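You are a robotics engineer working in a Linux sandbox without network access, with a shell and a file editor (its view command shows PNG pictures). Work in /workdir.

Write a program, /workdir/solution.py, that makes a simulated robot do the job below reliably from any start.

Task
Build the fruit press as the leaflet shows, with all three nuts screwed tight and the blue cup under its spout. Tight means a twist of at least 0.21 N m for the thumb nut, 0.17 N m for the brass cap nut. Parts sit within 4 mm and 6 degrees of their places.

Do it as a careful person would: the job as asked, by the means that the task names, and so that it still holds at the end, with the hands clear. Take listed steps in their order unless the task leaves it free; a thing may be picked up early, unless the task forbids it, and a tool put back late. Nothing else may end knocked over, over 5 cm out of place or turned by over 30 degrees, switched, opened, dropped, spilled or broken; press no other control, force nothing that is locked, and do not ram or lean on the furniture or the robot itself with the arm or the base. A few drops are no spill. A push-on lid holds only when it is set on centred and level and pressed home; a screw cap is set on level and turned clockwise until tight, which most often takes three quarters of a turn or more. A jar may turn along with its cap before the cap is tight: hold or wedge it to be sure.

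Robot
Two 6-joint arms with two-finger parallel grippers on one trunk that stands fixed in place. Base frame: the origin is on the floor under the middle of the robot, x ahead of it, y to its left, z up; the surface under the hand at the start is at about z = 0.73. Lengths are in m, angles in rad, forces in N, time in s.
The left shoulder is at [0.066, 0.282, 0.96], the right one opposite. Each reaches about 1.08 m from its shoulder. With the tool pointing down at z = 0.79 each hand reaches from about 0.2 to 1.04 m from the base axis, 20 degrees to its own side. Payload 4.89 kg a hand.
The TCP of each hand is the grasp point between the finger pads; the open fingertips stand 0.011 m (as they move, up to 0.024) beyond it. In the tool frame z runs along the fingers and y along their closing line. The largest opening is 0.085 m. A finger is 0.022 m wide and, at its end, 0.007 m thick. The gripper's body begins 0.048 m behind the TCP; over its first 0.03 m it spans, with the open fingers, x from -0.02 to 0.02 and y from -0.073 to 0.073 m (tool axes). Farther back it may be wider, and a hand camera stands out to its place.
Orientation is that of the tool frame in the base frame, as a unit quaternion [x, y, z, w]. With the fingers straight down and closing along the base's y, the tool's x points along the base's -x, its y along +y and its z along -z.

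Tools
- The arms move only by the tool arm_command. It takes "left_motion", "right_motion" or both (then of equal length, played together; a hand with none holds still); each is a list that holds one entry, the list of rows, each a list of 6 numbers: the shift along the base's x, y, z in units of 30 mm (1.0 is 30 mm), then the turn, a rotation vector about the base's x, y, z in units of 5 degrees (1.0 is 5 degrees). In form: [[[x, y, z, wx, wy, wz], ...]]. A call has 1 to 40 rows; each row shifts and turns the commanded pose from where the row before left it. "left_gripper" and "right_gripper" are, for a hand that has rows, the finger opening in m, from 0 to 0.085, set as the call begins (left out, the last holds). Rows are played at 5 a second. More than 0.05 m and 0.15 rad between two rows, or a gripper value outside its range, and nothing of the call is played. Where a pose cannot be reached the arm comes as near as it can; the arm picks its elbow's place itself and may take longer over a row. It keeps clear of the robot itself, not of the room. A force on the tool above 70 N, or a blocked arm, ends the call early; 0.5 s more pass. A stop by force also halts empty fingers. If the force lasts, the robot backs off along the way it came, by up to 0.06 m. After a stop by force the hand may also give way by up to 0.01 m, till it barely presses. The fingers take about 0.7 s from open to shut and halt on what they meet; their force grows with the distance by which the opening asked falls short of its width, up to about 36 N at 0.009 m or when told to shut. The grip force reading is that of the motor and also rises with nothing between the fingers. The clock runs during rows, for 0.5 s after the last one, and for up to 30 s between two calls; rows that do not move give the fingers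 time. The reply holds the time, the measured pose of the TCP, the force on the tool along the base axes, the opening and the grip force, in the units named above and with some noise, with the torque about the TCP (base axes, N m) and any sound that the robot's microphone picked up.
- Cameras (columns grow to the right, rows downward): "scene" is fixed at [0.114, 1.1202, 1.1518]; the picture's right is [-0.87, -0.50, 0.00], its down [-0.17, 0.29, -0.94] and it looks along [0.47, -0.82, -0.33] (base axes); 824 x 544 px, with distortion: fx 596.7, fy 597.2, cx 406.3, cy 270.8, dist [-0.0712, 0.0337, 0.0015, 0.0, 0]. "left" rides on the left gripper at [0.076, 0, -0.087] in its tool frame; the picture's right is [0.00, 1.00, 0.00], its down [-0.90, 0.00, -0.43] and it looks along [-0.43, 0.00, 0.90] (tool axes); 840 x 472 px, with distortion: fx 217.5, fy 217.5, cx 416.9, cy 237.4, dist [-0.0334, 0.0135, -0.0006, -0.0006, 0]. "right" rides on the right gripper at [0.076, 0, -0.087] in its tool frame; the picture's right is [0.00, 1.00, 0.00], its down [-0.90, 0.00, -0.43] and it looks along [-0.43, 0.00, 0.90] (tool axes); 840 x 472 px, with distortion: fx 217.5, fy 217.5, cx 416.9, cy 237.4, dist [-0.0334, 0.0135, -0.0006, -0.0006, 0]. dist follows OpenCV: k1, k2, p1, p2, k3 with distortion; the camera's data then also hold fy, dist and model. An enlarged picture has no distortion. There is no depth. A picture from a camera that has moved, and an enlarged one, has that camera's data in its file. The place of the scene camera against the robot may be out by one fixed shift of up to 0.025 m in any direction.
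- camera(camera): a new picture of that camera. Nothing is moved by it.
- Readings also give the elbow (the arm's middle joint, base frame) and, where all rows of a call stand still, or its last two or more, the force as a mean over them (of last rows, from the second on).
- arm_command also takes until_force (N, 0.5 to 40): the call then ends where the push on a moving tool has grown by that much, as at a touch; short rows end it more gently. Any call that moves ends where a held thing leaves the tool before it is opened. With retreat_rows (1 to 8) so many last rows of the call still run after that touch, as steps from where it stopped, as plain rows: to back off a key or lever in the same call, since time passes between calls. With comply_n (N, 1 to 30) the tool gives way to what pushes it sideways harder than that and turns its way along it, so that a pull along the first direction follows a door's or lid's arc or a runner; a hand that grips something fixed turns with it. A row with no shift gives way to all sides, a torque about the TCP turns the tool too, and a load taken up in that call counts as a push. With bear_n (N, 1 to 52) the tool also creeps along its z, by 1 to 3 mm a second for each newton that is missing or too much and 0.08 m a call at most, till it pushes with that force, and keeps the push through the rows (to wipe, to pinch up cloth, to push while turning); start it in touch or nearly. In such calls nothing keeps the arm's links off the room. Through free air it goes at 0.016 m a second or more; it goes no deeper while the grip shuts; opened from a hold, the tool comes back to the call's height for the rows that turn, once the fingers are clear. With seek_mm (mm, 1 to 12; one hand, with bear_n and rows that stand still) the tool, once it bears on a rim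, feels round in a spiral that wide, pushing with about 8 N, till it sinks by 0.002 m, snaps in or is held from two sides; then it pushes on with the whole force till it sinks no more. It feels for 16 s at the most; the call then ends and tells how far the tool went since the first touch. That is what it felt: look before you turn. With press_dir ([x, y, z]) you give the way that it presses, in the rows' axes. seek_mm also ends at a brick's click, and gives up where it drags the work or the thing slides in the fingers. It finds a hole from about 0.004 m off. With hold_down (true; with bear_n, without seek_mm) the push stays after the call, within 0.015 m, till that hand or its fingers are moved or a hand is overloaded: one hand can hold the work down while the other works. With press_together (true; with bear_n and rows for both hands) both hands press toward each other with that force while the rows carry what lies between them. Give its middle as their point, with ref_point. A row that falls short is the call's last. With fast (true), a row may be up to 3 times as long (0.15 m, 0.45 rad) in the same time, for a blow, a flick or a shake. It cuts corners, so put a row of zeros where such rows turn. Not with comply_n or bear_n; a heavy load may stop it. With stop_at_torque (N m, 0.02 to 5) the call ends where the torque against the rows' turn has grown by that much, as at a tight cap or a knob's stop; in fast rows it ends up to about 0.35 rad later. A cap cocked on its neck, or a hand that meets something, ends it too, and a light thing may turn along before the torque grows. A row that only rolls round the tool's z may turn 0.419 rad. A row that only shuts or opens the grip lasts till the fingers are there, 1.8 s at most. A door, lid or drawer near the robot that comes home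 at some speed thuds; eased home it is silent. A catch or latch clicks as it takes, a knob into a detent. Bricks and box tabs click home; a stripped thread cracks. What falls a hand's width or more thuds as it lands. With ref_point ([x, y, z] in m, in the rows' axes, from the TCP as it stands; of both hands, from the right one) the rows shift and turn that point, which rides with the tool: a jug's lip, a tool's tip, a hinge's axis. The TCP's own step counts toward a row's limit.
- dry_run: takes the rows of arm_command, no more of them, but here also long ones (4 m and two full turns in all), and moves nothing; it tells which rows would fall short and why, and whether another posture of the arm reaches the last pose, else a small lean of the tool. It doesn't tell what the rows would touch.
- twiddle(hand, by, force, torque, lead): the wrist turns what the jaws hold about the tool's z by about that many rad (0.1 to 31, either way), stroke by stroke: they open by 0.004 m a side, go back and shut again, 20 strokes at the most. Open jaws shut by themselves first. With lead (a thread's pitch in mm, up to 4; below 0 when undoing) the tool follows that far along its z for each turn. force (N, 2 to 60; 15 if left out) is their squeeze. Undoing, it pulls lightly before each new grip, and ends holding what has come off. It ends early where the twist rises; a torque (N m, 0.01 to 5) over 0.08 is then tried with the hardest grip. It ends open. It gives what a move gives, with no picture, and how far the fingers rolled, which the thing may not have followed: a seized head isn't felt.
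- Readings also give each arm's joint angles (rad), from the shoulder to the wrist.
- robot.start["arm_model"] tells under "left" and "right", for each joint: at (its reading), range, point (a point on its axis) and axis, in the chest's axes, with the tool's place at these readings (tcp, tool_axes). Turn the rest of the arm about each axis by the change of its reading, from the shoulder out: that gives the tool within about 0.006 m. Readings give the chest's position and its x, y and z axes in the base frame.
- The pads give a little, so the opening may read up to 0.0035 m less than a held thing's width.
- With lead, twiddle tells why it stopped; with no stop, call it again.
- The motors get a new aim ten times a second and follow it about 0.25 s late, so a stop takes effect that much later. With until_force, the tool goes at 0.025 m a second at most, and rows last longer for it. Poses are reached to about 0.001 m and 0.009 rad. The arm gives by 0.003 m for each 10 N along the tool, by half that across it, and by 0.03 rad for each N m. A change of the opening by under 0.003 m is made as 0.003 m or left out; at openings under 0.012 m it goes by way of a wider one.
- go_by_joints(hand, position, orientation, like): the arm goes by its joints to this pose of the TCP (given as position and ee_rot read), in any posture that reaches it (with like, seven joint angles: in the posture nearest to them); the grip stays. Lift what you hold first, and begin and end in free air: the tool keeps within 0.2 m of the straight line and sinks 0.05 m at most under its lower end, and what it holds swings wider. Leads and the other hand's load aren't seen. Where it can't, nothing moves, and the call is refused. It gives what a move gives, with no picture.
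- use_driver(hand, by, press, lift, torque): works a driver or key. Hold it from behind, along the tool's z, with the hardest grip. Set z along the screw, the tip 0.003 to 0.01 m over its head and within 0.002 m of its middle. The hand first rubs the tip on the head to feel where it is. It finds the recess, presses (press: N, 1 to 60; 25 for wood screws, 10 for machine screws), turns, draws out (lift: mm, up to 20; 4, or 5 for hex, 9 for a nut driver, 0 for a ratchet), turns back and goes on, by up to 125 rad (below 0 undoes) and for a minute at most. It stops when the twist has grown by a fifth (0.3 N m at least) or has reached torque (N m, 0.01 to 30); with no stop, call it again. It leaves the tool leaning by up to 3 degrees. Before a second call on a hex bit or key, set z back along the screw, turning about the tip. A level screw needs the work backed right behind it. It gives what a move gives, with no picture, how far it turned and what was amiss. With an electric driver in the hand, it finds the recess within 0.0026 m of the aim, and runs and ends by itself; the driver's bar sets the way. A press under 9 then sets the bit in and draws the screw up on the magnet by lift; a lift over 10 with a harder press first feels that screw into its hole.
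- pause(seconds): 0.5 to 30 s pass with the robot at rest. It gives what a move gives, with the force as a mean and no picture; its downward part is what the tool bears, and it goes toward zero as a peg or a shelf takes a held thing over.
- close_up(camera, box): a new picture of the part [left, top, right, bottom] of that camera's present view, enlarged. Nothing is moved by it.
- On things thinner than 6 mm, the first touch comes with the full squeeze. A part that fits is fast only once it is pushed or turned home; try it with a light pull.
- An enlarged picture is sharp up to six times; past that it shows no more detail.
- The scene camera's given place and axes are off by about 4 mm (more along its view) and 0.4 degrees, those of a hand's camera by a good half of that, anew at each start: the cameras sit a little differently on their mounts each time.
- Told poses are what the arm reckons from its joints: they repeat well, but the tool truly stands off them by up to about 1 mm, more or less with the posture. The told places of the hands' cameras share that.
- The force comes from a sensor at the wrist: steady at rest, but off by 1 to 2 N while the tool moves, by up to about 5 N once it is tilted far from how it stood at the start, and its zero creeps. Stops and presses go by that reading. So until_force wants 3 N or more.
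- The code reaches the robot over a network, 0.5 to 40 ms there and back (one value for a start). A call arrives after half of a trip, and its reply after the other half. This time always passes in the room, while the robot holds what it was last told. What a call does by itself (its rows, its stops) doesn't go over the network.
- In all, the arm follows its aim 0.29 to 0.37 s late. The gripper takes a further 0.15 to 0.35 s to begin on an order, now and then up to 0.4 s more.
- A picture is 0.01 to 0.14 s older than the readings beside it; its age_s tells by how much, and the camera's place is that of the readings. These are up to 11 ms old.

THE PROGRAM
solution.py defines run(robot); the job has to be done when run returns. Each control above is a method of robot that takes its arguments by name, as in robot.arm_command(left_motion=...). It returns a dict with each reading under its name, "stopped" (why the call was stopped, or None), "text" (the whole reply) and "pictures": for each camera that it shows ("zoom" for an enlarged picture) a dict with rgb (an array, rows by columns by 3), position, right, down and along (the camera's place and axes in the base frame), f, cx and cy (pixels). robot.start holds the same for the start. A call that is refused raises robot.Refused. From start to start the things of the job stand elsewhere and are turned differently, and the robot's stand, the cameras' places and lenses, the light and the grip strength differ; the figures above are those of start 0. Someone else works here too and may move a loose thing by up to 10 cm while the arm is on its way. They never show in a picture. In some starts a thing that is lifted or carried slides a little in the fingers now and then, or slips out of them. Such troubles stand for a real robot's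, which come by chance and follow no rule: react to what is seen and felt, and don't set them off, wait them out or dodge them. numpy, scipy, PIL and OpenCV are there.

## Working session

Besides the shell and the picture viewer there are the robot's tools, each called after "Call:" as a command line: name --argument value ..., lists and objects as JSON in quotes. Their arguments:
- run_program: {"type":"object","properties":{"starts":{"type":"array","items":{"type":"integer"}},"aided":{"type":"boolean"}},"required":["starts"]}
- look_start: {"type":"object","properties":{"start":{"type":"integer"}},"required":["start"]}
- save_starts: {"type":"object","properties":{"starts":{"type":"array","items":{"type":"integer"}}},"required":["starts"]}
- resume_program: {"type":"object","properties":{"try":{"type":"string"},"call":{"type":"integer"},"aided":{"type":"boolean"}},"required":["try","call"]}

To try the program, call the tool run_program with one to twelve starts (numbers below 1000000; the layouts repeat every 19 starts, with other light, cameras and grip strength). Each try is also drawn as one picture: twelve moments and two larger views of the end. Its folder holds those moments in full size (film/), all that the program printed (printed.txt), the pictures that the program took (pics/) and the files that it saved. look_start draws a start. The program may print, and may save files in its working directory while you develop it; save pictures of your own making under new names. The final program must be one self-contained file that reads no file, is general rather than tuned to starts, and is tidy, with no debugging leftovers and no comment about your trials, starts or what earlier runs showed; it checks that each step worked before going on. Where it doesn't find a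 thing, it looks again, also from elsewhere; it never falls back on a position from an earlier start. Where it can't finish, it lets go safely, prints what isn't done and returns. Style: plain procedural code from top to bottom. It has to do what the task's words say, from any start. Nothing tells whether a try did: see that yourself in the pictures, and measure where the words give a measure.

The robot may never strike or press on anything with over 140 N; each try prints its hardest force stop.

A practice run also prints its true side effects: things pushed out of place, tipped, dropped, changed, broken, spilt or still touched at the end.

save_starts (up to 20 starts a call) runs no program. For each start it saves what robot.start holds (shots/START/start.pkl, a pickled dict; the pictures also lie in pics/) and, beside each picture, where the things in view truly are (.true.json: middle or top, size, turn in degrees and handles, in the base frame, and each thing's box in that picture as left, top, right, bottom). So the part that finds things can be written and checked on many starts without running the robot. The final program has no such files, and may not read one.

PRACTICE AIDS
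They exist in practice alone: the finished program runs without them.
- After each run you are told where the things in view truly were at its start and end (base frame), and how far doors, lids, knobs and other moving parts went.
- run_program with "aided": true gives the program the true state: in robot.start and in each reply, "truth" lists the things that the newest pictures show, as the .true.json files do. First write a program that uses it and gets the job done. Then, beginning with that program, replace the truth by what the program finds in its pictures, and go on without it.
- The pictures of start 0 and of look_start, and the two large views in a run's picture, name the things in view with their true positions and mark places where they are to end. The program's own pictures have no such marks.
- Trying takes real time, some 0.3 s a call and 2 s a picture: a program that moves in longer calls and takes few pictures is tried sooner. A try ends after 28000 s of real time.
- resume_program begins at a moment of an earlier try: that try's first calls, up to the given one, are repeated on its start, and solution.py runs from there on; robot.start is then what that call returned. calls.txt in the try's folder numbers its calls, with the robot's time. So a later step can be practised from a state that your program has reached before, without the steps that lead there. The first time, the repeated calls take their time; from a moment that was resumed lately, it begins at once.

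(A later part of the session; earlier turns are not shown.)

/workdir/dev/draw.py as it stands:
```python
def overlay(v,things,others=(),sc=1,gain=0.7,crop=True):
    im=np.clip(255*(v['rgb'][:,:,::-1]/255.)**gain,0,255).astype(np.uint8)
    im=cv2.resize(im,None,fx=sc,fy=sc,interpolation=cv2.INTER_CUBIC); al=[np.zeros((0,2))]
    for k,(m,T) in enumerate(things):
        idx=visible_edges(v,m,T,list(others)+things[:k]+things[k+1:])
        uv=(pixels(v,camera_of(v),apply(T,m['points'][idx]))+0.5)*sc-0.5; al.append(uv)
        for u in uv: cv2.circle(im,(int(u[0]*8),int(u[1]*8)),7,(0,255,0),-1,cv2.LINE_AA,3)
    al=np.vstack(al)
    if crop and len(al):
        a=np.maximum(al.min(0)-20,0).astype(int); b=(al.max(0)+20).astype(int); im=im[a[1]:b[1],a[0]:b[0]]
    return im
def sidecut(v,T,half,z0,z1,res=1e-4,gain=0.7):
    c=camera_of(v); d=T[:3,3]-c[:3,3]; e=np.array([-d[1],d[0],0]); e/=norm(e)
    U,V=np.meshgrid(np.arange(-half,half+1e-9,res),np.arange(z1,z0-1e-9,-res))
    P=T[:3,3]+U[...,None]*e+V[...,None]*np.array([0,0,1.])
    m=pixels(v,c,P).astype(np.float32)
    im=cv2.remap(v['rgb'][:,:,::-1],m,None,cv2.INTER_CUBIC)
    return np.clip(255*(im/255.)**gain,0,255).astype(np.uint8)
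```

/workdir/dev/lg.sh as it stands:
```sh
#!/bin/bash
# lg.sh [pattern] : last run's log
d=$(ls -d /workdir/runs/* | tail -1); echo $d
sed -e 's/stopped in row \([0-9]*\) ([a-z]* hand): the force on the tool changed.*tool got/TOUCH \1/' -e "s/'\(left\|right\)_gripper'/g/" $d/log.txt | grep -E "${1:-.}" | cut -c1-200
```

```bash
cd /workdir; dev/lg.sh | sed -e 's/ resid.*//' -e 's/\[0\.[0-9]*, -\?0\.[0-9]*, \([01]\.[0-9]*\)\]/z\1/' | grep -E '^ ?[^ ]|^  [a-z]|g: 0.0\}|n=5 |stopped|TOUCH'
```

```text
/workdir/runs/014_start17
== pan (-103, 2, 38, 24.6, 90) 0.64
  free fit pan [-0.4 0.1 0.0 | -0.0 0.0 -0.2] z 4.83
  level fit [-0.4 0.1 0.0 | 0.0 0.0 -0.2] z 4.82 0.56
  above [-0.2 0.2 0.2 | -0.1 -0.0 -0.1]
  at grip [-0.4 -0.0 0.1 | -0.1 -0.0 -0.1]
    #8 104s arm l n=2 {g: 0.0} z0.7608 F [-0.1, -0.4, -0.1] w 0.0249 28.5 
  gripped [-0.6 0.3 0.0 | -0.4 0.2 0.1] 0.59
    #10 106s arm l n=5  z0.7906 F [-0.1, 0.0, -2.6] w 0.0249 28.8 
  hold [1.8 -0.6 -6.7 | -0.8 3.2 -0.4] 0.46 rel [-104.56   -0.15   32.41]
  hold [0.2 0.2 -4.1 | -0.5 1.6 0.1] 0.51 rel [-1.0478e+02  6.0000e-02  3.6460e+01]
  hold [0.1 -0.0 -1.2 | -0.0 0.1 0.0] 0.53 rel [-1.0488e+02  5.0000e-02  3.7640e+01]
    #23 123s arm l n=9 {'until_force': 4.0} z0.7623 F [0.6, 0.4, 0.8] w 0.0252 28.5 TOUCH 8
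== pan (75.4, 5.5, 16, 5.7, 0) 1.49
  free fit pan [-0.7 0.1 0.4 | -0.1 -0.1 0.1] z 4.73
  level fit [-0.7 0.1 0.4 | 0.0 0.0 0.0] z 4.76 0.68
  above [-0.1 0.0 0.3 | -0.1 0.0 -0.0]
  at grip [0.2 0.0 -0.2 | -0.1 0.0 -0.0]
    #32 138s arm l n=2 {g: 0.0} z0.7642 F [-0.6, -1.0, 0.2] w 0.0057 28.1 
  gripped [0.3 0.5 0.0 | -0.1 0.0 -0.0] 0.69
    #34 140s arm l n=5  z0.7943 F [0.2, 0.0, -3.7] w 0.006 28.0 
  hold [-0.1 0.0 -1.3 | 0.9 -0.7 -0.2] 0.67 rel [  0.47 -74.77  30.66]
  hold [0.3 -0.3 -0.8 | 0.3 -0.2 0.2] 0.66 rel [ 6.000e-02 -7.478e+01  3.147e+01]
  hold [0.2 0.6 0.1 | 0.1 -0.0 -0.0] 0.67 rel [  0.39 -74.2   31.4 ]
    #47 158s arm l n=9 {'until_force': 4.0} z0.7641 F [0.1, 0.3, -2.1] w 0.006 28.0 TOUCH 7
    #49 161s arm l n=5  z0.8025 F [0.2, -0.9, 0.2] w 0.0159 0.0 
== floor (58.4, 14.8, 11, 5.5, 0) 0.01
  free fit floor [-0.3 -0.1 -0.7 | 0.0 0.1 0.4] z 4.81
  level fit [-0.2 -0.1 -0.8 | 0.0 0.0 0.4] z 4.73 0.49
  above [0.1 -0.0 0.4 | 0.3 0.0 -0.1]
  at grip [0.3 -0.0 0.5 | 0.3 0.0 -0.1]
    #56 172s arm l n=2 {g: 0.0} z0.774 F [0.5, -0.4, 1.6] w 0.0048 27.1 
  gripped [-0.6 0.6 -0.2 | -0.0 -0.0 -0.2] 0.47
    #58 174s arm l n=5  z0.8038 F [-0.2, -0.3, -2.6] w 0.0051 27.2 
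  hold [-1.1 1.3 -4.9 | 4.4 2.9 -0.4] 0.32 rel [ -0.5  -55.63  44.12]
  hold [-0.5 3.3 2.6 | 11.2 -0.3 0.1] 0.23 rel [ -3.06 -53.52  41.57]
  hold [-4.5 1.2 7.5 | 7.2 4.6 2.2] 0.21 rel [ -1.73 -49.    34.1 ]
    #71 191s arm l n=9 {'until_force': 4.0} z0.7717 F [-3.7, -3.1, 3.6] w 0.0063 27.9 TOUCH 3
== hoop (52.7, 8, 30, 17.3, 0) 0.05
  free fit hoop [-3.8 -8.1 -0.7 | -0.0 -0.1 0.0] z 4.79
  level fit [-3.9 -8.1 -0.6 | 0.0 0.0 0.0] z 4.86 0.56
  above [-0.2 -0.2 0.2 | 0.1 -0.2 0.1]
  at grip [0.2 -0.4 -0.3 | 0.1 -0.2 0.1]
    #81 207s arm l n=2 {g: 0.0} z0.7668 F [-0.3, -0.2, 0.0] w 0.0168 28.5 
  gripped [0.3 0.0 0.0 | -0.0 -0.1 -0.0] 0.67
    #83 209s arm l n=5  z0.797 F [0.1, -0.4, -1.4] w 0.0168 28.8 
  hold [0.3 0.0 -0.3 | 0.0 -0.0 -0.0] 0.57 rel [ -0.37 -52.7   31.91]
  hold [-0.1 -0.1 -0.1 | -0.1 -0.1 -0.0] 0.57 rel [ -0.27 -52.75  31.97]
  hold [0.2 0.3 -0.0 | 0.1 -0.0 0.0] 0.56 rel [ -0.57 -52.55  32.02]
    #96 226s arm l n=9 {'until_force': 4.0} z0.7671 F [0.5, 0.4, -0.4] w 0.0168 28.8 TOUCH 8
    #98 230s arm l n=5  z0.8011 F [-0.2, -0.2, -0.2] w 0.0303 0.1 
```

```bash
cd /workdir && ls && ls src dev && wc -l src/* && cat dev/build.py dev/hooks.py dev/x_steps.py dev/lg.sh
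```

```text
dev
m.png
m1.png
m2.png
m3.png
pics
runs
shots
solution.py
src
start0
dev:
D17.pkl
F2.pkl
L17.pkl
S17.pkl
base0.py
build.py
cfg.json
draw.py
eng.py
fit2.py
fit3.py
fitL.py
fitR.py
hooks.py
lg.sh
mont.py
shapefit.py
t_cal.py
t_col.py
t_reach.py
t_search.py
t_surv.py
tools.py
x_gather.py
x_grip.py
x_shapes.py
x_steps.py

src:
00_head.py
10_geometry.py
20_parts.py
30_vision.py
35_search.py
40_room.py
45_motion.py
50_find.py
55_handle.py
60_run.py
   33 src/00_head.py
  118 src/10_geometry.py
  115 src/20_parts.py
  144 src/30_vision.py
   82 src/35_search.py
  111 src/40_room.py
  156 src/45_motion.py
  119 src/50_find.py
  183 src/55_handle.py
   57 src/60_run.py
 1118 total
import sys,glob
src=''.join(open(f).read() for f in sorted(glob.glob('/workdir/src/[0-8]*.py')))
extra=''.join(open('/workdir/dev/'+f).read() for f in sys.argv[1:])
open('/workdir/solution.py','w').write(src+extra)
compile(src+extra,'solution.py','exec'); print(len(src.split('\n')),'lines')


# ================= dev hooks
import pickle as _pk, time as _time, os as _os, json as _json, traceback as _tb
_LOG = open('log.txt', 'w', buffering=1)
_N = [0]
_T0 = _time.time()
def note(*a):
    t = ' '.join(str(np.round(x, 2) if isinstance(x, (float, np.floating, np.ndarray)) else x) for x in a)
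    _LOG.write(' ' + t.strip() if t.startswith('      resid') else '\n' + t); _LOG.flush()
def _mm(A, B):
    return '[%.1f %.1f %.1f | %.1f %.1f %.1f]' % tuple(np.r_[(B - A)[:3, 3] * 1000, np.degrees(turn_between(A, B))])
_call = call
def call(control, **a):
    r = _call(control, **a); _N[0] += 1
    if control not in ('close_up', 'camera'):
        h = a.get('hand') or ('left' if 'left_motion' in a else 'right')
        o = {k: (round(v, 4) if isinstance(v, float) else v) for k, v in a.items() if 'motion' not in k}
        note('    #%d %.0fs %s %s n=%d' % (_N[0], r['time'], control[:3], h[0], len(a.get(h + '_motion', [[]])[0])), o or '', r[h + '_position'], 'F', r[h + '_wrist_force'], 'w', str(r[h + '_width']), str(r[h + '_gripper_force']), (r['stopped'] or '')[:160],
             *[l for l in r['text'].split('\n') if 'sound' in l or 'hear' in l or (control == 'twiddle' and not l.startswith(('left_', 'right_', 'chest', 'time', 'left j', 'right j')))])
    return r
exec(open('/workdir/dev/draw.py').read())
def keep(tag, views, things, others=()):
    _os.makedirs('ov', exist_ok=True)
    for k, v in enumerate(views):
        cv2.imwrite('ov/%04d_%s_%d.jpg' % (_N[0], tag.replace(' ', ''), k), overlay(v, list(things), others, crop=False), [1, 85])
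def strip(v):
    return dict(v, blurred={})

_RECORDS = ('READINGS', 'AIM', 'BASE', 'LENS', 'BALANCE', 'CAMERA', 'MOUNT', 'WORLD', 'HELD', 'BUILT')
def _save(k):
    d = {n: globals()[n] for n in _RECORDS if n != 'READINGS'}; d['LENS'] = {h: strip(v) for h, v in LENS.items()}
    d['STATE'] = {a: b for a, b in STATE.items() if a != 'robot'}; d['N'] = _N[0]
    _pk.dump(d, open('state%02d.pkl' % k, 'wb'))
    note('STEP', k, 'after call', _N[0], 'real', round(_time.time() - _T0))
def run(robot):
    cfg = _json.load(open('/workdir/dev/cfg.json')); first = 0
    try:
        if 'arm_model' in robot.start and robot.start['time'] < 0.1:
            begin(robot); survey()
            for n, T in WORLD.items():
                if 'holder' not in n and n[:5] != 'stave': note(n, np.round(T[:3, 3], 4).tolist(), np.degrees(yaw_of(T)))
            note('table', STATE['table'] * 1000, *[_mm(np.eye(4), MOUNT[h]) for h in HANDS])
        else:
            first = cfg['first']; d = _pk.load(open('/workdir/runs/%s/state%02d.pkl' % (cfg['from'], first), 'rb'))
            for n in _RECORDS[1:-1]: globals()[n].update(d[n])
            BUILT.extend(d['BUILT']); STATE.update(d['STATE'], robot=robot); READINGS.update(robot.start); _N[0] = d['N']
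        for k, step in list(enumerate(leaflet_steps()))[first:cfg['last'] + 1]:
            _save(k); install(*step)
        _save(k + 1)
    except Exception:
        note(_tb.format_exc())
#!/bin/bash
# lg.sh [pattern] : last run's log
d=$(ls -d /workdir/runs/* | tail -1); echo $d
sed -e 's/stopped in row \([0-9]*\) ([a-z]* hand): the force on the tool changed.*tool got/TOUCH \1/' -e "s/'\(left\|right\)_gripper'/g/" $d/log.txt | grep -E "${1:-.}" | cut -c1-200
```

```bash
cd /workdir && cat src/00_head* src/10_geometry* src/20_parts*
```

```text
"""Builds the fruit press in the leaflet's order, finding every part with the hand cameras.

Poses are 4 x 4 frames in the base frame (m, rad). A part's frame has its origin under its middle; the stand's x runs
along its posts and its -y through the gap for the spout."""
from functools import lru_cache

import cv2
import numpy as np
from numpy.linalg import inv, norm
from scipy.spatial import ConvexHull
from scipy.spatial.transform import Rotation

HANDS = ("left", "right")
SIDE = {"left": 1, "right": -1}
OPEN = 0.085

STATE = {}     # the robot and the table's height
READINGS = {}  # the robot's newest readings
AIM = {}       # hand: the commanded pose
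BASE = {}      # hand: where the arm's base axis meets its shoulder's height
LENS = {}      # hand: the camera's wide picture, for its lens data
BALANCE = {}   # hand: the colour gains that make white things white
CAMERA = {}    # hand: the camera's told pose in the tool frame
MOUNT = {}     # hand: the calibrated correction to that pose
WORLD = {}     # name: pose of each part that is not in a hand
HELD = {}      # hand: (name, pose in the tool frame)
BUILT = []     # the names of the parts that are in place


class Setback(Exception):
    """A step did not work out and may be tried again."""


# ---------------------------------------------------------------- frames

def frame(position=(0, 0, 0), yaw=0.0):
    """A level frame at this position, turned by yaw about the vertical."""
    T = np.eye(4)
    T[:2, :2] = [[np.cos(yaw), -np.sin(yaw)], [np.sin(yaw), np.cos(yaw)]]
    T[:3, 3] = position
    return T


def twist(x):
    """The frame for a shift x[:3] and a rotation vector x[3:6]."""
    T = frame(x[:3])
    T[:3, :3] = cv2.Rodrigues(np.array(x[3:6], float))[0]
    return T


def shifted(T, dx=0.0, dy=0.0, dz=0.0):
    return frame((dx, dy, dz)) @ T


def apply(T, points):
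    return np.asarray(points, float) @ T[:3, :3].T + T[:3, 3]


def yaw_of(T):
    return np.arctan2(T[1, 0] - T[0, 1], T[0, 0] + T[1, 1])


def tilt_of(T):
    return np.arccos(np.clip(T[2, 2], -1, 1))


def turn_between(A, B):
    return Rotation.from_matrix(B[:3, :3] @ A[:3, :3].T).as_rotvec()


def wrap(angle, period=2 * np.pi):
    return (angle + period / 2) % period - period / 2


def apart(A, B):
    """Level distance between two frames."""
    return norm(A[:2, 3] - B[:2, 3])


# ---------------------------------------------------------------- shapes, as unions of convex solids (mm)

def lathe(profile, x=0.0, y=0.0, sides=36, phase=0.0):
    """Corners of a convex solid of revolution; profile lists (radius, height)."""
    a = np.radians(phase) + np.arange(sides) * 2 * np.pi / sides
    return np.vstack([np.c_[x + r * np.cos(a), y + r * np.sin(a), a * 0 + z] for r, z in profile])


def rod(radius, z0, z1, x=0.0, y=0.0, sides=36):
    return lathe([(radius, z0), (radius, z1)], x, y, sides)


def block(x0, x1, y0, y1, z0, z1):
    return np.array([(x, y, z) for x in (x0, x1) for y in (y0, y1) for z in (z0, z1)], float)


def turned(points, degrees):
    return apply(frame(yaw=np.radians(degrees)), points)


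def wall(profile, angles, x=0.0):
    """A ring's segments between these angles; profile is its convex cross-section."""
    section = np.array([(r, 0, z) for r, z in profile], float)
    return [np.vstack([turned(section, a), turned(section, b)]) + (x, 0, 0) for a, b in zip(angles, angles[1:])]


def tube(r0, r1, z0, z1, angles, x=0.0):
    return wall([(r0, z0), (r1, z0), (r1, z1), (r0, z1)], angles, x)


def hull_of(points):
    hull = ConvexHull(points)
    planes = hull.equations[np.unique(hull.equations.round(5), axis=0, return_index=True)[1]]
    middle = (points.min(0) + points.max(0)) / 2
    return hull, (planes, middle, norm(points - middle, axis=1).max())


def shape(solids, spacing, plain=()):
    """Points along the outer edges of the solids; the plain solids hide edges but have none."""
    corners = [np.asarray(s, float) / 1000 for s in list(solids) + list(plain)]
    hulls, bodies = zip(*map(hull_of, corners))
    rows = []
    for k, hull in enumerate(hulls[:len(solids)]):
        normals = hull.equations[:, :3]
        for i, (triangle, neighbours) in enumerate(zip(hull.simplices, hull.neighbors)):
            for c, j in enumerate(neighbours):
                if j > i and normals[i] @ normals[j] < 0.9999:
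                    a, b = corners[k][np.delete(triangle, c)]
                    count = max(1, int(round(norm(b - a) * 1000 / spacing)))
                    rows += [np.r_[a + (b - a) * (m + 0.5) / count, (b - a) / norm(b - a), normals[i], normals[j], k]
                             for m in range(count)]
    rows = np.array(rows).reshape(-1, 13)
    for k, (planes, _, _) in enumerate(bodies):
        rows = rows[(rows[:, 12] == k) | ((rows[:, :3] @ planes[:, :3].T + planes[:, 3]).max(1) > 5e-5)]
    return {"points": rows[:, :3], "tangents": rows[:, 3:6], "n1": rows[:, 6:9], "n2": rows[:, 9:12],
            "bodies": bodies, "solids": corners, "corners": np.vstack(corners)}


def hidden(points, eye, bodies):
    """Which points the convex bodies hide from the eye."""
    rays = eye - points
    out = np.zeros(len(points), bool)
    for planes, middle, radius in bodies:
        t = np.clip(((middle - points) * rays).sum(1) / (rays * rays).sum(1), 0, 1)
        near = np.flatnonzero(~out & (norm(points + t[:, None] * rays - middle, axis=1) < radius))
        if len(near):
            height = points[near] @ planes[:, :3].T + planes[:, 3]
            slope = rays[near] @ planes[:, :3].T
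            t = -height / np.where(np.abs(slope) < 1e-12, 1e-12, slope)
            out[near] = np.where(slope <= -1e-12, t, 0).max(1) < np.where(slope > -1e-12, t, 1).min(1)
    return out


# ---------------------------------------------------------------- the parts

POST_X, POST_TOP, STUD_TOP, PLATE_TOP = 106, 200, 232, 70
PAN_FLOOR, SLOT_FLOOR, SLOT_RADIUS = 4, 4, 49.5
CUP_OUT = 125
RACK = [(x, y) for y in (-35, 35) for x in range(-112, 113, 56)]
TRAY_TOP = 0.005


def arc(count, start=0, end=360):
    return np.linspace(start, end, count + 1)


def ring_wall(angles):
    return wall([(78.8, PLATE_TOP), (86.2, PLATE_TOP), (86.2, 80), (81.2, 80), (78.8, 77)], angles)


def stand_shape():
    solids = [np.vstack([rod(29.3, 59.6, PLATE_TOP - 0.7, x, y, 24) for x in (-98.3, 98.3) for y in (-60.3, 60.3)])]
    solids += ring_wall(arc(28, -79.2, 259.2))
    for x in (-POST_X, POST_X):
        solids += [rod(12, PLATE_TOP, 77.7, x), rod(8, 77.7, POST_TOP, x), rod(3.9, POST_TOP, 226.5, x, sides=16),
                   lathe([(3.2, 226.5), (3.2, STUD_TOP - 1), (2.2, STUD_TOP)], x, sides=16)]
    return shape(solids, 5)


def pan_shape():
    solids = wall([(72.8, 0), (77.8, 0), (77.8, 22.3), (75.2, 22.3), (72.8, 19.2)], arc(28, -80.1, 260.1))
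    solids += [block(x - 1.35, x + 1.35, -119.6, -73.2, 0, 16) for x in (-10.95, 10.95)]
    lug = [(x, y, z) for x in (-12, 12) for y, z in ((60.6, PAN_FLOOR), (66, PAN_FLOOR), (66, 12.3), (63, 12.3), (60.6, 8))]
    solids += [turned(lug, 72 * k) for k in range(5)]
    return shape(solids, 4, [rod(72.5, 0, PAN_FLOOR), block(-9.6, 9.6, -119.6, -70, 0, PAN_FLOOR)])


def floor_shape():
    k = 1 / np.cos(np.pi / 10)
    solids = wall([(54.5 * k, 0), (59.8 * k, 0), (59.8 * k, 21), (56.5 * k, 21), (54.5 * k, 18)], arc(10))
    solids.append(lathe([(43.7 * k, 0), (43.7 * k, 21.5)], sides=10))
    return shape(solids, 4, [lathe([(57 * k, 0), (57 * k, SLOT_FLOOR)], sides=10)])


def bar_shape():
    solids = [block(-96, 96, -9, 9, 2, 17.6), rod(17.9, 0, 28), rod(7.2, 28, 68.5, sides=24), rod(11, 68.5, 72.5),
              lathe([(7.5, 72.5), (7.5, 86.3), (5.3, 88.2)], sides=4), rod(2.8, 88.2, 100, sides=16)]
    for x in (-POST_X, POST_X):
        solids += tube(4.6, 13.9, 0, 20.3, arc(24), x)
    return shape(solids, 3)


def wheel_shape():
    ball = lathe([(3.7, 0.4), (8, 4.8), (8, 12.2), (3.7, 16.4)], 50, sides=12)
    spoke = rod(4.4, 14, 44, sides=12)[:, ::-1] + (0, 0, 8.4)
    return shape(tube(8.1, 18.9, 0, 16.5, arc(4)) + [turned(s, 90 * k) for k in range(4) for s in (ball, spoke)], 3)


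def part(model, colour, level, symmetry):
    """level: height (mm) of the outline that is searched for; symmetry: equal turns in a circle, 0 if round."""
    return dict(model, colour=colour, level=level / 1000, symmetry=symmetry)


PARTS = {
    "stand": part(stand_shape(), "red", PLATE_TOP, 2),
    "cup": part(shape(wall([(25, 0), (28.9, 54), (25.7, 54), (22, 0)], arc(36)), 4, [rod(23, 0, 3)]), "blue", 54, 0),
    "pan": part(pan_shape(), "grey", 22, 1),
    "floor": part(floor_shape(), "dark", 21, 10),
    "stave": part(shape([block(-12, 12, -4.5, 4.5, 0, 88)], 3), "wood", 88, 2),
    "rack": part(shape([block(x - 12, x + 12, y - 4.5, y + 4.5, 0, 88) for x, y in RACK], 3,
                       [block(x - 15.5, x + 15.5, y - 8, y + 8, 0, 22) for x, y in RACK]), "wood", 88, 2),
    "hoop": part(shape(wall([(57, 0), (61.4, 0), (61.4, 20), (45.5, 20), (45.5, 16.5)], arc(48)), 4), "grey", 20, 0),
    "plunger": part(shape([rod(42.5, 0, 16), lathe([(16, 16), (16, 88), (14, 90)]), rod(11.9, 90, 91)], 4),
                    "wood", 16, 0),
    "crossbar": part(bar_shape(), "red", 19, 2),
    "thumb nut": part(shape([lathe([(13.6, 5.5), (13.6, 18.5), (12, 20.5)]), rod(8, 0, 5.5)], 2), "dark", 18, 0),
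    "handwheel": part(wheel_shape(), "red or dark", 14, 4),
    "cap nut": part(shape([lathe([(12, 0), (12, 16.5), (8.5, 20.7)])], 2), "brass", 17, 0),
}
RING_BACK = shape(ring_wall(arc(4, 66, 114)), 2)
RING_BACK = dict(RING_BACK, **{key: RING_BACK[key][np.abs(RING_BACK["points"][:, 0]) < 0.012]
                               for key in ("points", "tangents", "n1", "n2")})
FIXTURES = {"holder": shape([block(-15.5, 15.5, -8, 8, 0, 22)], 4),
            "leaflet": shape([], 1, [block(0.37 * z, 200, -240, 240, 0, z + 15) for z in range(0, 280, 15)])}


def kind_of(name):
    return name.rstrip(" 0123456789")


def model_of(name):
    return FIXTURES.get(kind_of(name)) or PARTS[kind_of(name)]


def scenery(*without):
    return [(model_of(name), T) for name, T in WORLD.items() if name not in without]


def fingertip(width):
    """How far the fingertips stand beyond the TCP at this opening."""
    return np.sqrt(0.05715 ** 2 - (width / 2 - 0.0052) ** 2) - 0.0330


@lru_cache(None)
def hand_shape(width_mm):
    """The gripper with its camera, in the tool frame."""
    half, tip = width_mm / 2, fingertip(width_mm / 1000) * 1000
    elbow = 64 + half * 0.28
    finger = [block(-11, 11, half, half + 7, tip - 38, tip), block(-11, 11, half + 6, half + 13, tip - 42, tip - 6),
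              np.vstack([block(-19, 19, half, half + 29, tip - 52, tip - 41), block(-19, 19, 5, elbow, -98, tip - 85)])]
    body = np.vstack([block(-19, 19, -18, 18, -60, -48), block(-19, 19, -42, 42, -105, -78)])
    return shape([], 1, finger + [f * (1, -1, 1) for f in finger] + [body, rod(39, -200, -97, sides=12),
                                                                   block(-54, -30, -25, 25, -128, -81)])


CAMERA_BODY = shape([], 1, [block(59, 100, -25, 25, -118, -78)])
```

```bash
cd /workdir && cat src/30_vision.py src/35_search.py src/40_room.py
```

```text
# ---------------------------------------------------------------- fitting shapes to pictures

NUDGES = [twist(1e-5 * axis) for axis in np.eye(6)]


def camera_of(view):
    return view["told"] @ MOUNT[view["hand"]]


def pixels(view, camera, points):
    q = (points - camera[:3, 3]) @ camera[:3, :3]
    depth = np.maximum(q[..., 2], 1e-3)
    x, y = q[..., 0] / depth, q[..., 1] / depth
    if "dist" in view:
        k1, k2, p1, p2 = view["dist"][:4]
        r2 = np.minimum(x * x + y * y, 6.0)
        gain = 1 + k1 * r2 + k2 * r2 * r2
        x, y = x * gain + 2 * p1 * x * y + p2 * (r2 + 2 * x * x), y * gain + p1 * (r2 + 2 * y * y) + 2 * p2 * x * y
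    return np.stack([view["cx"] + view["f"] * x, view["cy"] + view.get("fy", view["f"]) * y], -1)


def visible_edges(view, model, T, others):
    """Indices of the model's edge points that this view should show."""
    camera = camera_of(view)
    eye = apply(inv(T), camera[:3, 3])
    P, n1, n2 = model["points"], model["n1"], model["n2"]
    rays = (eye - P) / norm(eye - P, axis=1)[:, None]
    f1, f2 = (rays * n1).sum(1), (rays * n2).sum(1)
    drawn = (f1 * f2 < 0) | ((f1 > 0) & (f2 > 0) & ((n1 * n2).sum(1) < 0.85))
    drawn &= np.abs((rays * model["tangents"]).sum(1)) < 0.95
    drawn &= apply(T, P)[:, 2] > STATE["table"] + TRAY_TOP + 0.003
    uv = pixels(view, camera, apply(T, P))
    rows, columns = view["rgb"].shape[:2]
    index = np.flatnonzero(drawn & (uv > 5).all(1) & (uv < (columns - 6, rows - 6)).all(1))
    lifted = P[index] + 1e-4 * (n1 + n2)[index]
    keep = ~hidden(lifted, eye, model["bodies"])
    for other, W in list(others) + view["fingers"]:
        keep[keep] = ~hidden(apply(inv(W) @ T, lifted[keep]), apply(inv(W), camera[:3, 3]), other["bodies"])
    return index[keep]


def edge_candidates(view, uv, normals, step):
    """The strongest colour edges along each normal: their offsets in pixels and their weights."""
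    blur = round(max(0.8, 0.6 * step) * 2) / 2
    if blur not in view["blurred"]:
        view["blurred"][blur] = cv2.GaussianBlur(view["rgb"].astype(np.float32), (0, 0), blur)
    offsets = np.arange(-15, 16) * step
    profile = 0
    for side in (-2.0, 0.0, 2.0):
        at = uv[:, None] + offsets[None, :, None] * normals[:, None] + side * (normals[:, ::-1] * (1, -1))[:, None]
        profile = profile + cv2.remap(view["blurred"][blur], at.astype(np.float32), None, cv2.INTER_LINEAR,
                                      borderMode=cv2.BORDER_REPLICATE) / 3
    change = profile[:, 2:] - profile[:, :-2]
    slope = norm(change - 0.5 * change.mean(2, keepdims=True), axis=2) / (profile[:, 1:-1].mean(2) + 60)
    before, here, after = slope[:, :-2], slope[:, 1:-1], slope[:, 2:]
    peaks = np.where((here > before) & (here >= after), here, 0)
    exact = offsets[2:-2] + step * 0.5 * (after - before) / np.maximum(2 * here - before - after, 1e-9)
    best = np.argsort(-peaks, axis=1)[:, :4]
    strength = np.take_along_axis(peaks, best, 1)
    weights = strength ** 3 / (strength ** 3 + 0.03 ** 3) * np.sqrt(strength / (strength[:, :1] + 1e-9))
    return np.where(strength > 0, np.take_along_axis(exact, best, 1), 0), weights


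def measure_edges(view, points, tangents, reach):
    """Looks for edges within reach (m) across these world points."""
    camera = camera_of(view)
    uv = pixels(view, camera, points)
    along = pixels(view, camera, points + 1e-4 * tangents) - uv
    normals = along[:, ::-1] * (1, -1) / (norm(along, axis=1)[:, None] + 1e-12)
    scale = view["f"] / np.median((points - camera[:3, 3]) @ camera[:3, 2])
    step = max(0.6, reach * scale / 12)
    return (uv, normals, step, scale) + edge_candidates(view, uv, normals, step)


def solve_edges(jacobian, offsets, weights, widths, prior, x):
    """The step that lays the most points on edges, each point choosing softly among its candidates."""
    dx = np.zeros(len(x))
    for shrink in (1.0, 1.0, 0.7, 0.7, 0.5, 0.5, 0.35, 0.35):
        width = np.maximum(widths * shrink, 0.9)[:, None]
        w = weights * np.exp(-0.5 * ((offsets - (jacobian @ dx)[:, None]) / width) ** 2)
        w = w / (w.sum(1, keepdims=True) + 0.25) / width ** 2
        H = (jacobian * w.sum(1)[:, None]).T @ jacobian + np.diag(prior ** -2.0)
        dx = np.linalg.solve(H, jacobian.T @ (w * offsets).sum(1) - x / prior ** 2)
    return dx


def fit_all(views, things, slack, reaches, others=(), mount=None):
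    """Adjusts the poses of things, a list of (model, pose), and with mount that hand's camera too.

    slack gives how far a pose may move along and about its own axes; returns the poses and their scores."""
    count = 6 * len(things)
    prior = np.maximum(np.r_[np.tile(slack, len(things)), [0.002] * 3 + [0.004] * 3], 1e-7)
    x = np.zeros(count + 6)
    first_mount = MOUNT[mount] if mount else None
    poses = [T for _, T in things]
    for reach in reaches:
        blocks = []
        for view in views:
            camera = camera_of(view)
            for k, (model, _) in enumerate(things):
                T = poses[k]
                rest = [(m, W) for j, ((m, _), W) in enumerate(zip(things, poses)) if j != k]
                index = visible_edges(view, model, T, list(others) + rest)
                if len(index) < 6:
                    continue
                P = model["points"][index]
                uv, normals, step, _, offsets, weights = measure_edges(
                    view, apply(T, P), model["tangents"][index] @ T[:3, :3].T, reach)
                J = np.zeros((len(P), len(x)))
                for i, nudge in enumerate(NUDGES):
                    if slack[i]:
                        J[:, 6 * k + i] = ((pixels(view, camera, apply(T @ nudge, P)) - uv) * normals).sum(1) / 1e-5
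                    if mount:
                        J[:, count + i] = ((pixels(view, camera @ nudge, apply(T, P)) - uv) * normals).sum(1) / 1e-5
                blocks.append((J, offsets, weights, np.full(len(P), 5 * step if step > 0.6 else 2.0)))
        if not blocks:
            return poses, [0.0] * len(things)
        x += solve_edges(*map(np.concatenate, zip(*blocks)), prior, x)
        poses = [T @ twist(x[6 * k:6 * k + 6]) for k, (_, T) in enumerate(things)]
        if mount:
            MOUNT[mount] = first_mount @ twist(x[count:])
    placed = [(model, T) for (model, _), T in zip(things, poses)]
    return poses, [score(views, *placed[k], list(others) + placed[:k] + placed[k + 1:]) for k in range(len(placed))]


def fit(views, model, T, slack, reaches, others=()):
    slack = np.multiply(slack, [1, 1, 1, 1, 1, model["symmetry"] > 0])
    poses, scores = fit_all(views, [(model, T)], slack, reaches, others)
    return poses[0], scores[0]


def score(views, model, T, others=()):
    """The share of the model's visible edge points that lie on an edge in the pictures."""
    hits = [np.zeros(0)]
    for view in views:
        index = visible_edges(view, model, T, others)
        if len(index) >= 6:
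            _, _, _, scale, offsets, weights = measure_edges(
                view, apply(T, model["points"][index]), model["tangents"][index] @ T[:3, :3].T, 0)
            hits.append((weights * np.exp(-0.5 * (offsets / max(1.0, 0.0003 * scale)) ** 2)).max(1))
    hits = np.concatenate(hits)
    return hits.sum() / (len(hits) + 5)


# ---------------------------------------------------------------- searching pictures for parts

def coloured(rgb, colour):
    """How well each pixel has this colour, from 0 to 1."""
    r, g, b = np.moveaxis(np.log(rgb + 6.0), -1, 0)
    warm, yellow = r - g, g - b

    def above(value, limit, softness):
        return np.clip((value - limit) / softness + 0.5, 0, 1)

    grey = above(0.27, np.abs(warm), 0.1) * above(0.3, np.abs(yellow), 0.1)
    dark = grey * above(np.log(0.6 * np.percentile(rgb.max(-1), 90) + 6), np.maximum(r, b), 0.25)
    red = above(warm, 0.62, 0.15)
    return {"red": red, "dark": dark, "red or dark": np.maximum(red, dark), "grey": grey * (1 - 0.7 * dark),
            "blue": above(b - r, 0.45, 0.2), "brass": above(yellow - warm, 0.36, 0.16),
            "wood": above(r - b, 0.35, 0.15) * (1 - red)}[colour]


def top_view(view, middle, z, radius, cell):
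    """The picture as it would lie on the level z; rows run along y and columns along x."""
    steps = np.arange(-int(radius / cell), int(radius / cell) + 1) * cell
    x, y = np.meshgrid(middle[0] + steps, middle[1] + steps)
    uv = pixels(view, camera_of(view), np.stack([x, y, x * 0 + z], -1)).astype(np.float32)
    rgb = cv2.remap(cv2.GaussianBlur(view["rgb"].astype(np.float32), (0, 0), 0.7), uv, None, cv2.INTER_LINEAR,
                    borderMode=cv2.BORDER_REPLICATE)
    return rgb * BALANCE[view["hand"]], x, y, (uv > 0).all(-1) & (uv < view["rgb"].shape[1::-1]).all(-1)


def edge_field(rgb):
    """Edge directions as doubled angles, with a strength that saturates."""
    smooth = cv2.GaussianBlur(rgb, (0, 0), 0.8)
    gx, gy = (cv2.Sobel(smooth, -1, dx, 1 - dx) / (8 * smooth.mean(2, keepdims=True) + 480) for dx in (1, 0))
    c, s = (gx * gx - gy * gy).sum(2), 2 * (gx * gy).sum(2)
    strength = np.hypot(c, s) + 0.025 ** 2
    return c / strength, s / strength


def outline_template(model, rest, level, yaw, cell):
    """The outline and the filled section of a part at this level, as correlation kernels."""
    T = frame(yaw=yaw) @ rest
    P, t = apply(T, model["points"]), model["tangents"] @ T[:3, :3].T
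    upward = (model["n1"] + model["n2"]) @ T[2, :3] > -0.01
    keep = (np.abs(P[:, 2] - level) < 0.0045) & (np.abs(t[:, 2]) < 0.3) & upward
    half = int(np.abs(P[keep, :2]).max() / cell) + 3
    column, row = (np.round(P[keep, :2] / cell).astype(int) + half).T
    angle = 2 * np.arctan2(t[keep, 0], -t[keep, 1])
    kernels = np.zeros((3, 2 * half + 1, 2 * half + 1), np.float32)
    np.add.at(kernels[0], (row, column), np.cos(angle) / keep.sum())
    np.add.at(kernels[1], (row, column), np.sin(angle) / keep.sum())
    for corners in model["solids"]:
        Q = apply(T, corners)
        if abs(Q[:, 2].max() - level) < 0.0045:
            cv2.fillConvexPoly(kernels[2], cv2.convexHull(np.round(Q[:, :2] / cell).astype(np.int32) + half), 1)
    kernels[2] /= kernels[2].sum()
    return kernels


def search(view, model, middle, radius, foot, count, rest=np.eye(4), level=None, symmetry=None):
    """The likeliest poses of a part that rests on the height foot, within radius of middle."""
    level = model["level"] if level is None else level
    symmetry = model["symmetry"] if symmetry is None else symmetry
    size = norm(apply(rest, model["corners"])[:, :2], axis=1).max()
    cell = 0.001 if size < 0.03 else 0.0015 if size < 0.07 else 0.002
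    rgb, x, y, seen = top_view(view, middle, foot + level, radius + size, cell)
    fields = [f * seen for f in edge_field(rgb) + (coloured(rgb, model["colour"]).astype(np.float32),)]
    turns = int(2 * np.pi / symmetry * size / cell / 2.5) + 1 if symmetry else 1
    best, best_yaw = np.full(x.shape, -1.0), np.zeros(x.shape)
    for yaw in np.arange(turns) * 2 * np.pi / max(symmetry, 1) / turns:
        c, s, fill = (cv2.filter2D(f, -1, k, borderType=cv2.BORDER_CONSTANT)
                      for f, k in zip(fields, outline_template(model, rest, level, yaw, cell)))
        value = (c + s + 0.2) * np.clip(fill / 0.7, 0, 1)
        best_yaw[value > best] = yaw
        best = np.maximum(best, value)
    best[np.hypot(x - middle[0], y - middle[1]) > radius] = -1
    found = []
    while len(found) < count and best.max() > 0.3:
        at = np.unravel_index(best.argmax(), best.shape)
        found.append((frame((x[at], y[at], foot), best_yaw[at]) @ rest, best[at]))
        best[np.hypot(x - x[at], y - y[at]) < max(0.012, size / 4)] = -1
    return found



# ---------------------------------------------------------------- room for the arms

DOWN = np.diag([-1.0, 1.0, -1.0, 1.0])
MAP_CELL, MAP_CORNER, MAP_SIZE = 0.002, np.array([0.0, -0.8]), (600, 900)
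UPPER_ARM, FOREARM, LINK_RADIUS = 0.425, 0.392, 0.055
BALL = LINK_RADIUS / 1000 * lathe([(1000 * np.sin(a), -1000 * np.cos(a)) for a in (0.15, 0.4, 0.7, 1.0, 1.5)], sides=13)


def cells(points):
    """Rows and columns of these points on the maps."""
    column, row = np.clip(np.round((points[:, :2] - MAP_CORNER) / MAP_CELL), 0, np.subtract(MAP_SIZE, 1)).T
    return row.astype(np.int32), column.astype(np.int32)


def disc(radius):
    return cv2.getStructuringElement(cv2.MORPH_ELLIPSE, (2 * round(radius / MAP_CELL) + 1,) * 2)


def height_map(margin, *without):
    """The top of everything that is known to stand on the table, widened by margin."""
    heights = np.full(MAP_SIZE[::-1], STATE["table"], np.float32)
    solids = [apply(T, solid) for model, T in scenery(*without) for solid in model["solids"]]
    for corners in sorted(solids, key=lambda c: c[:, 2].max()):
        cv2.fillConvexPoly(heights, cv2.convexHull(np.c_[cells(corners)[::-1]]), float(corners[:, 2].max()))
    return cv2.dilate(heights, disc(margin))


@lru_cache(None)
def hand_points(width_mm):
    """Points all over the surface of the gripper and its camera, in the tool frame."""
    points = []
    for model in (hand_shape(width_mm), CAMERA_BODY):
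        for corners, (planes, _, _) in zip(model["solids"], model["bodies"]):
            axes = [np.linspace(a, b, int((b - a) / 0.005) + 2) for a, b in zip(corners.min(0), corners.max(0))]
            grid = np.stack(np.meshgrid(*axes), -1).reshape(-1, 3)
            depth = -(grid @ planes[:, :3].T + planes[:, 3]).max(1)
            points += [corners, grid[(depth > -1e-6) & (depth < 0.003)]]
    return np.vstack(points)


def heading(hand, point):
    """The direction of the arm's plane while its wrist is over this point."""
    d = point[:2] - BASE[hand][:2]
    return np.arctan2(d[1], d[0]) + SIDE[hand] * np.arcsin(min(1, 0.134 / norm(d)))


def posture(hand, T):
    """The tool's lean (a rotation vector) and roll, both against the arm's heading."""
    M = frame(yaw=-heading(hand, T[:3, 3] - 0.242 * T[:3, 2])) @ T @ DOWN
    return turn_between(frame(yaw=yaw_of(M)), M), yaw_of(M)


def arm_points(hand, T):
    """Points on the underside of wrist and forearm, or None if the pose is out of reach."""
    centre = T[:3, 3] - 0.242 * T[:3, 2]
    ahead, left, up = frame(yaw=heading(hand, centre))[:3, :3].T
    axis = np.cross(T[:3, 2], left)
    inner = centre - 0.1 * axis / norm(axis)
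    outer = inner + 0.127 * SIDE[hand] * left
    r, h = (outer - BASE[hand]) @ ahead, (outer - BASE[hand]) @ up
    span = np.hypot(r, h)
    lean, roll = posture(hand, T)
    if not 0.2 < span < UPPER_ARM + FOREARM - 0.008 or abs(roll) > 2.9 - norm(lean) / 2:
        return None
    rise = np.arctan2(h, r) + np.arccos((UPPER_ARM ** 2 + span ** 2 - FOREARM ** 2) / (2 * UPPER_ARM * span))
    elbow = BASE[hand] + UPPER_ARM * (np.cos(rise) * ahead + np.sin(rise) * up)
    line = np.vstack([np.linspace(centre, inner, 8), np.linspace(inner, outer, 10), np.linspace(outer, elbow, 28)])
    return (line[:, None] + BALL).reshape(-1, 3)


def headroom(hand, T, width, heights, load=None):
    """The least height of arm, hand and load (name, pose in the tool) over the map; -inf if out of reach."""
    arm = arm_points(hand, T)
    if arm is None:
        return -np.inf
    points = [arm, apply(T, hand_points(round(width * 1000)))]
    if load:
        points.append(apply(T @ load[1], np.vstack([model_of(load[0])[key] for key in ("points", "corners")])))
    points = np.vstack(points)
    return (points[:, 2] - heights[cells(points)]).min()


def poses_between(hand, start, goal):
    """Poses along the straight line, with the roll kept inside the wrist's range."""
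    (lean0, roll0), (lean1, roll1) = posture(hand, start), posture(hand, goal)
    wrist0, wrist1 = (T[:3, 3] - 0.242 * T[:3, 2] for T in (start, goal))
    turn = abs(roll1 - roll0 + heading(hand, wrist1) - heading(hand, wrist0)) + norm(lean1 - lean0)
    count = int(max(apart(start, goal) / 0.035, turn / 0.125)) + 1
    return [frame(start[:3, 3] + s * (goal - start)[:3, 3], heading(hand, wrist0 + s * (wrist1 - wrist0)))
            @ twist(np.r_[0, 0, 0, lean0 + s * (lean1 - lean0)]) @ frame(yaw=roll0 + s * (roll1 - roll0)) @ DOWN
            for s in np.linspace(0, 1, count + 1)]


def route(hand, start, goal, width, load=None):
    """Poses that rise from start, pass over everything and end straight above goal; None if there are none."""
    line = poses_between(hand, start, goal)
    for margin, above in ((0.024, 0.025), (0.018, 0.015)):
        heights = height_map(margin)
        lifts = np.zeros(len(line))
        for _ in range(2):
            lifts += [np.clip(above - headroom(hand, shifted(T, dz=dz), width, heights, load), 0, 1)
                      for T, dz in zip(line, lifts)]
        z = lifts + [T[2, 3] for T in line]
        z = np.minimum(np.maximum.accumulate(z), np.maximum.accumulate(z[::-1])[::-1])
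        z = np.maximum(z, np.maximum(np.r_[z[1:], 0], np.r_[0, z[:-1]]))
        poses = [shifted(T, dz=height - T[2, 3]) for T, height in zip(line, z)]
        if all(arm_points(hand, T) is not None for T in poses):
            return poses
    return None
```

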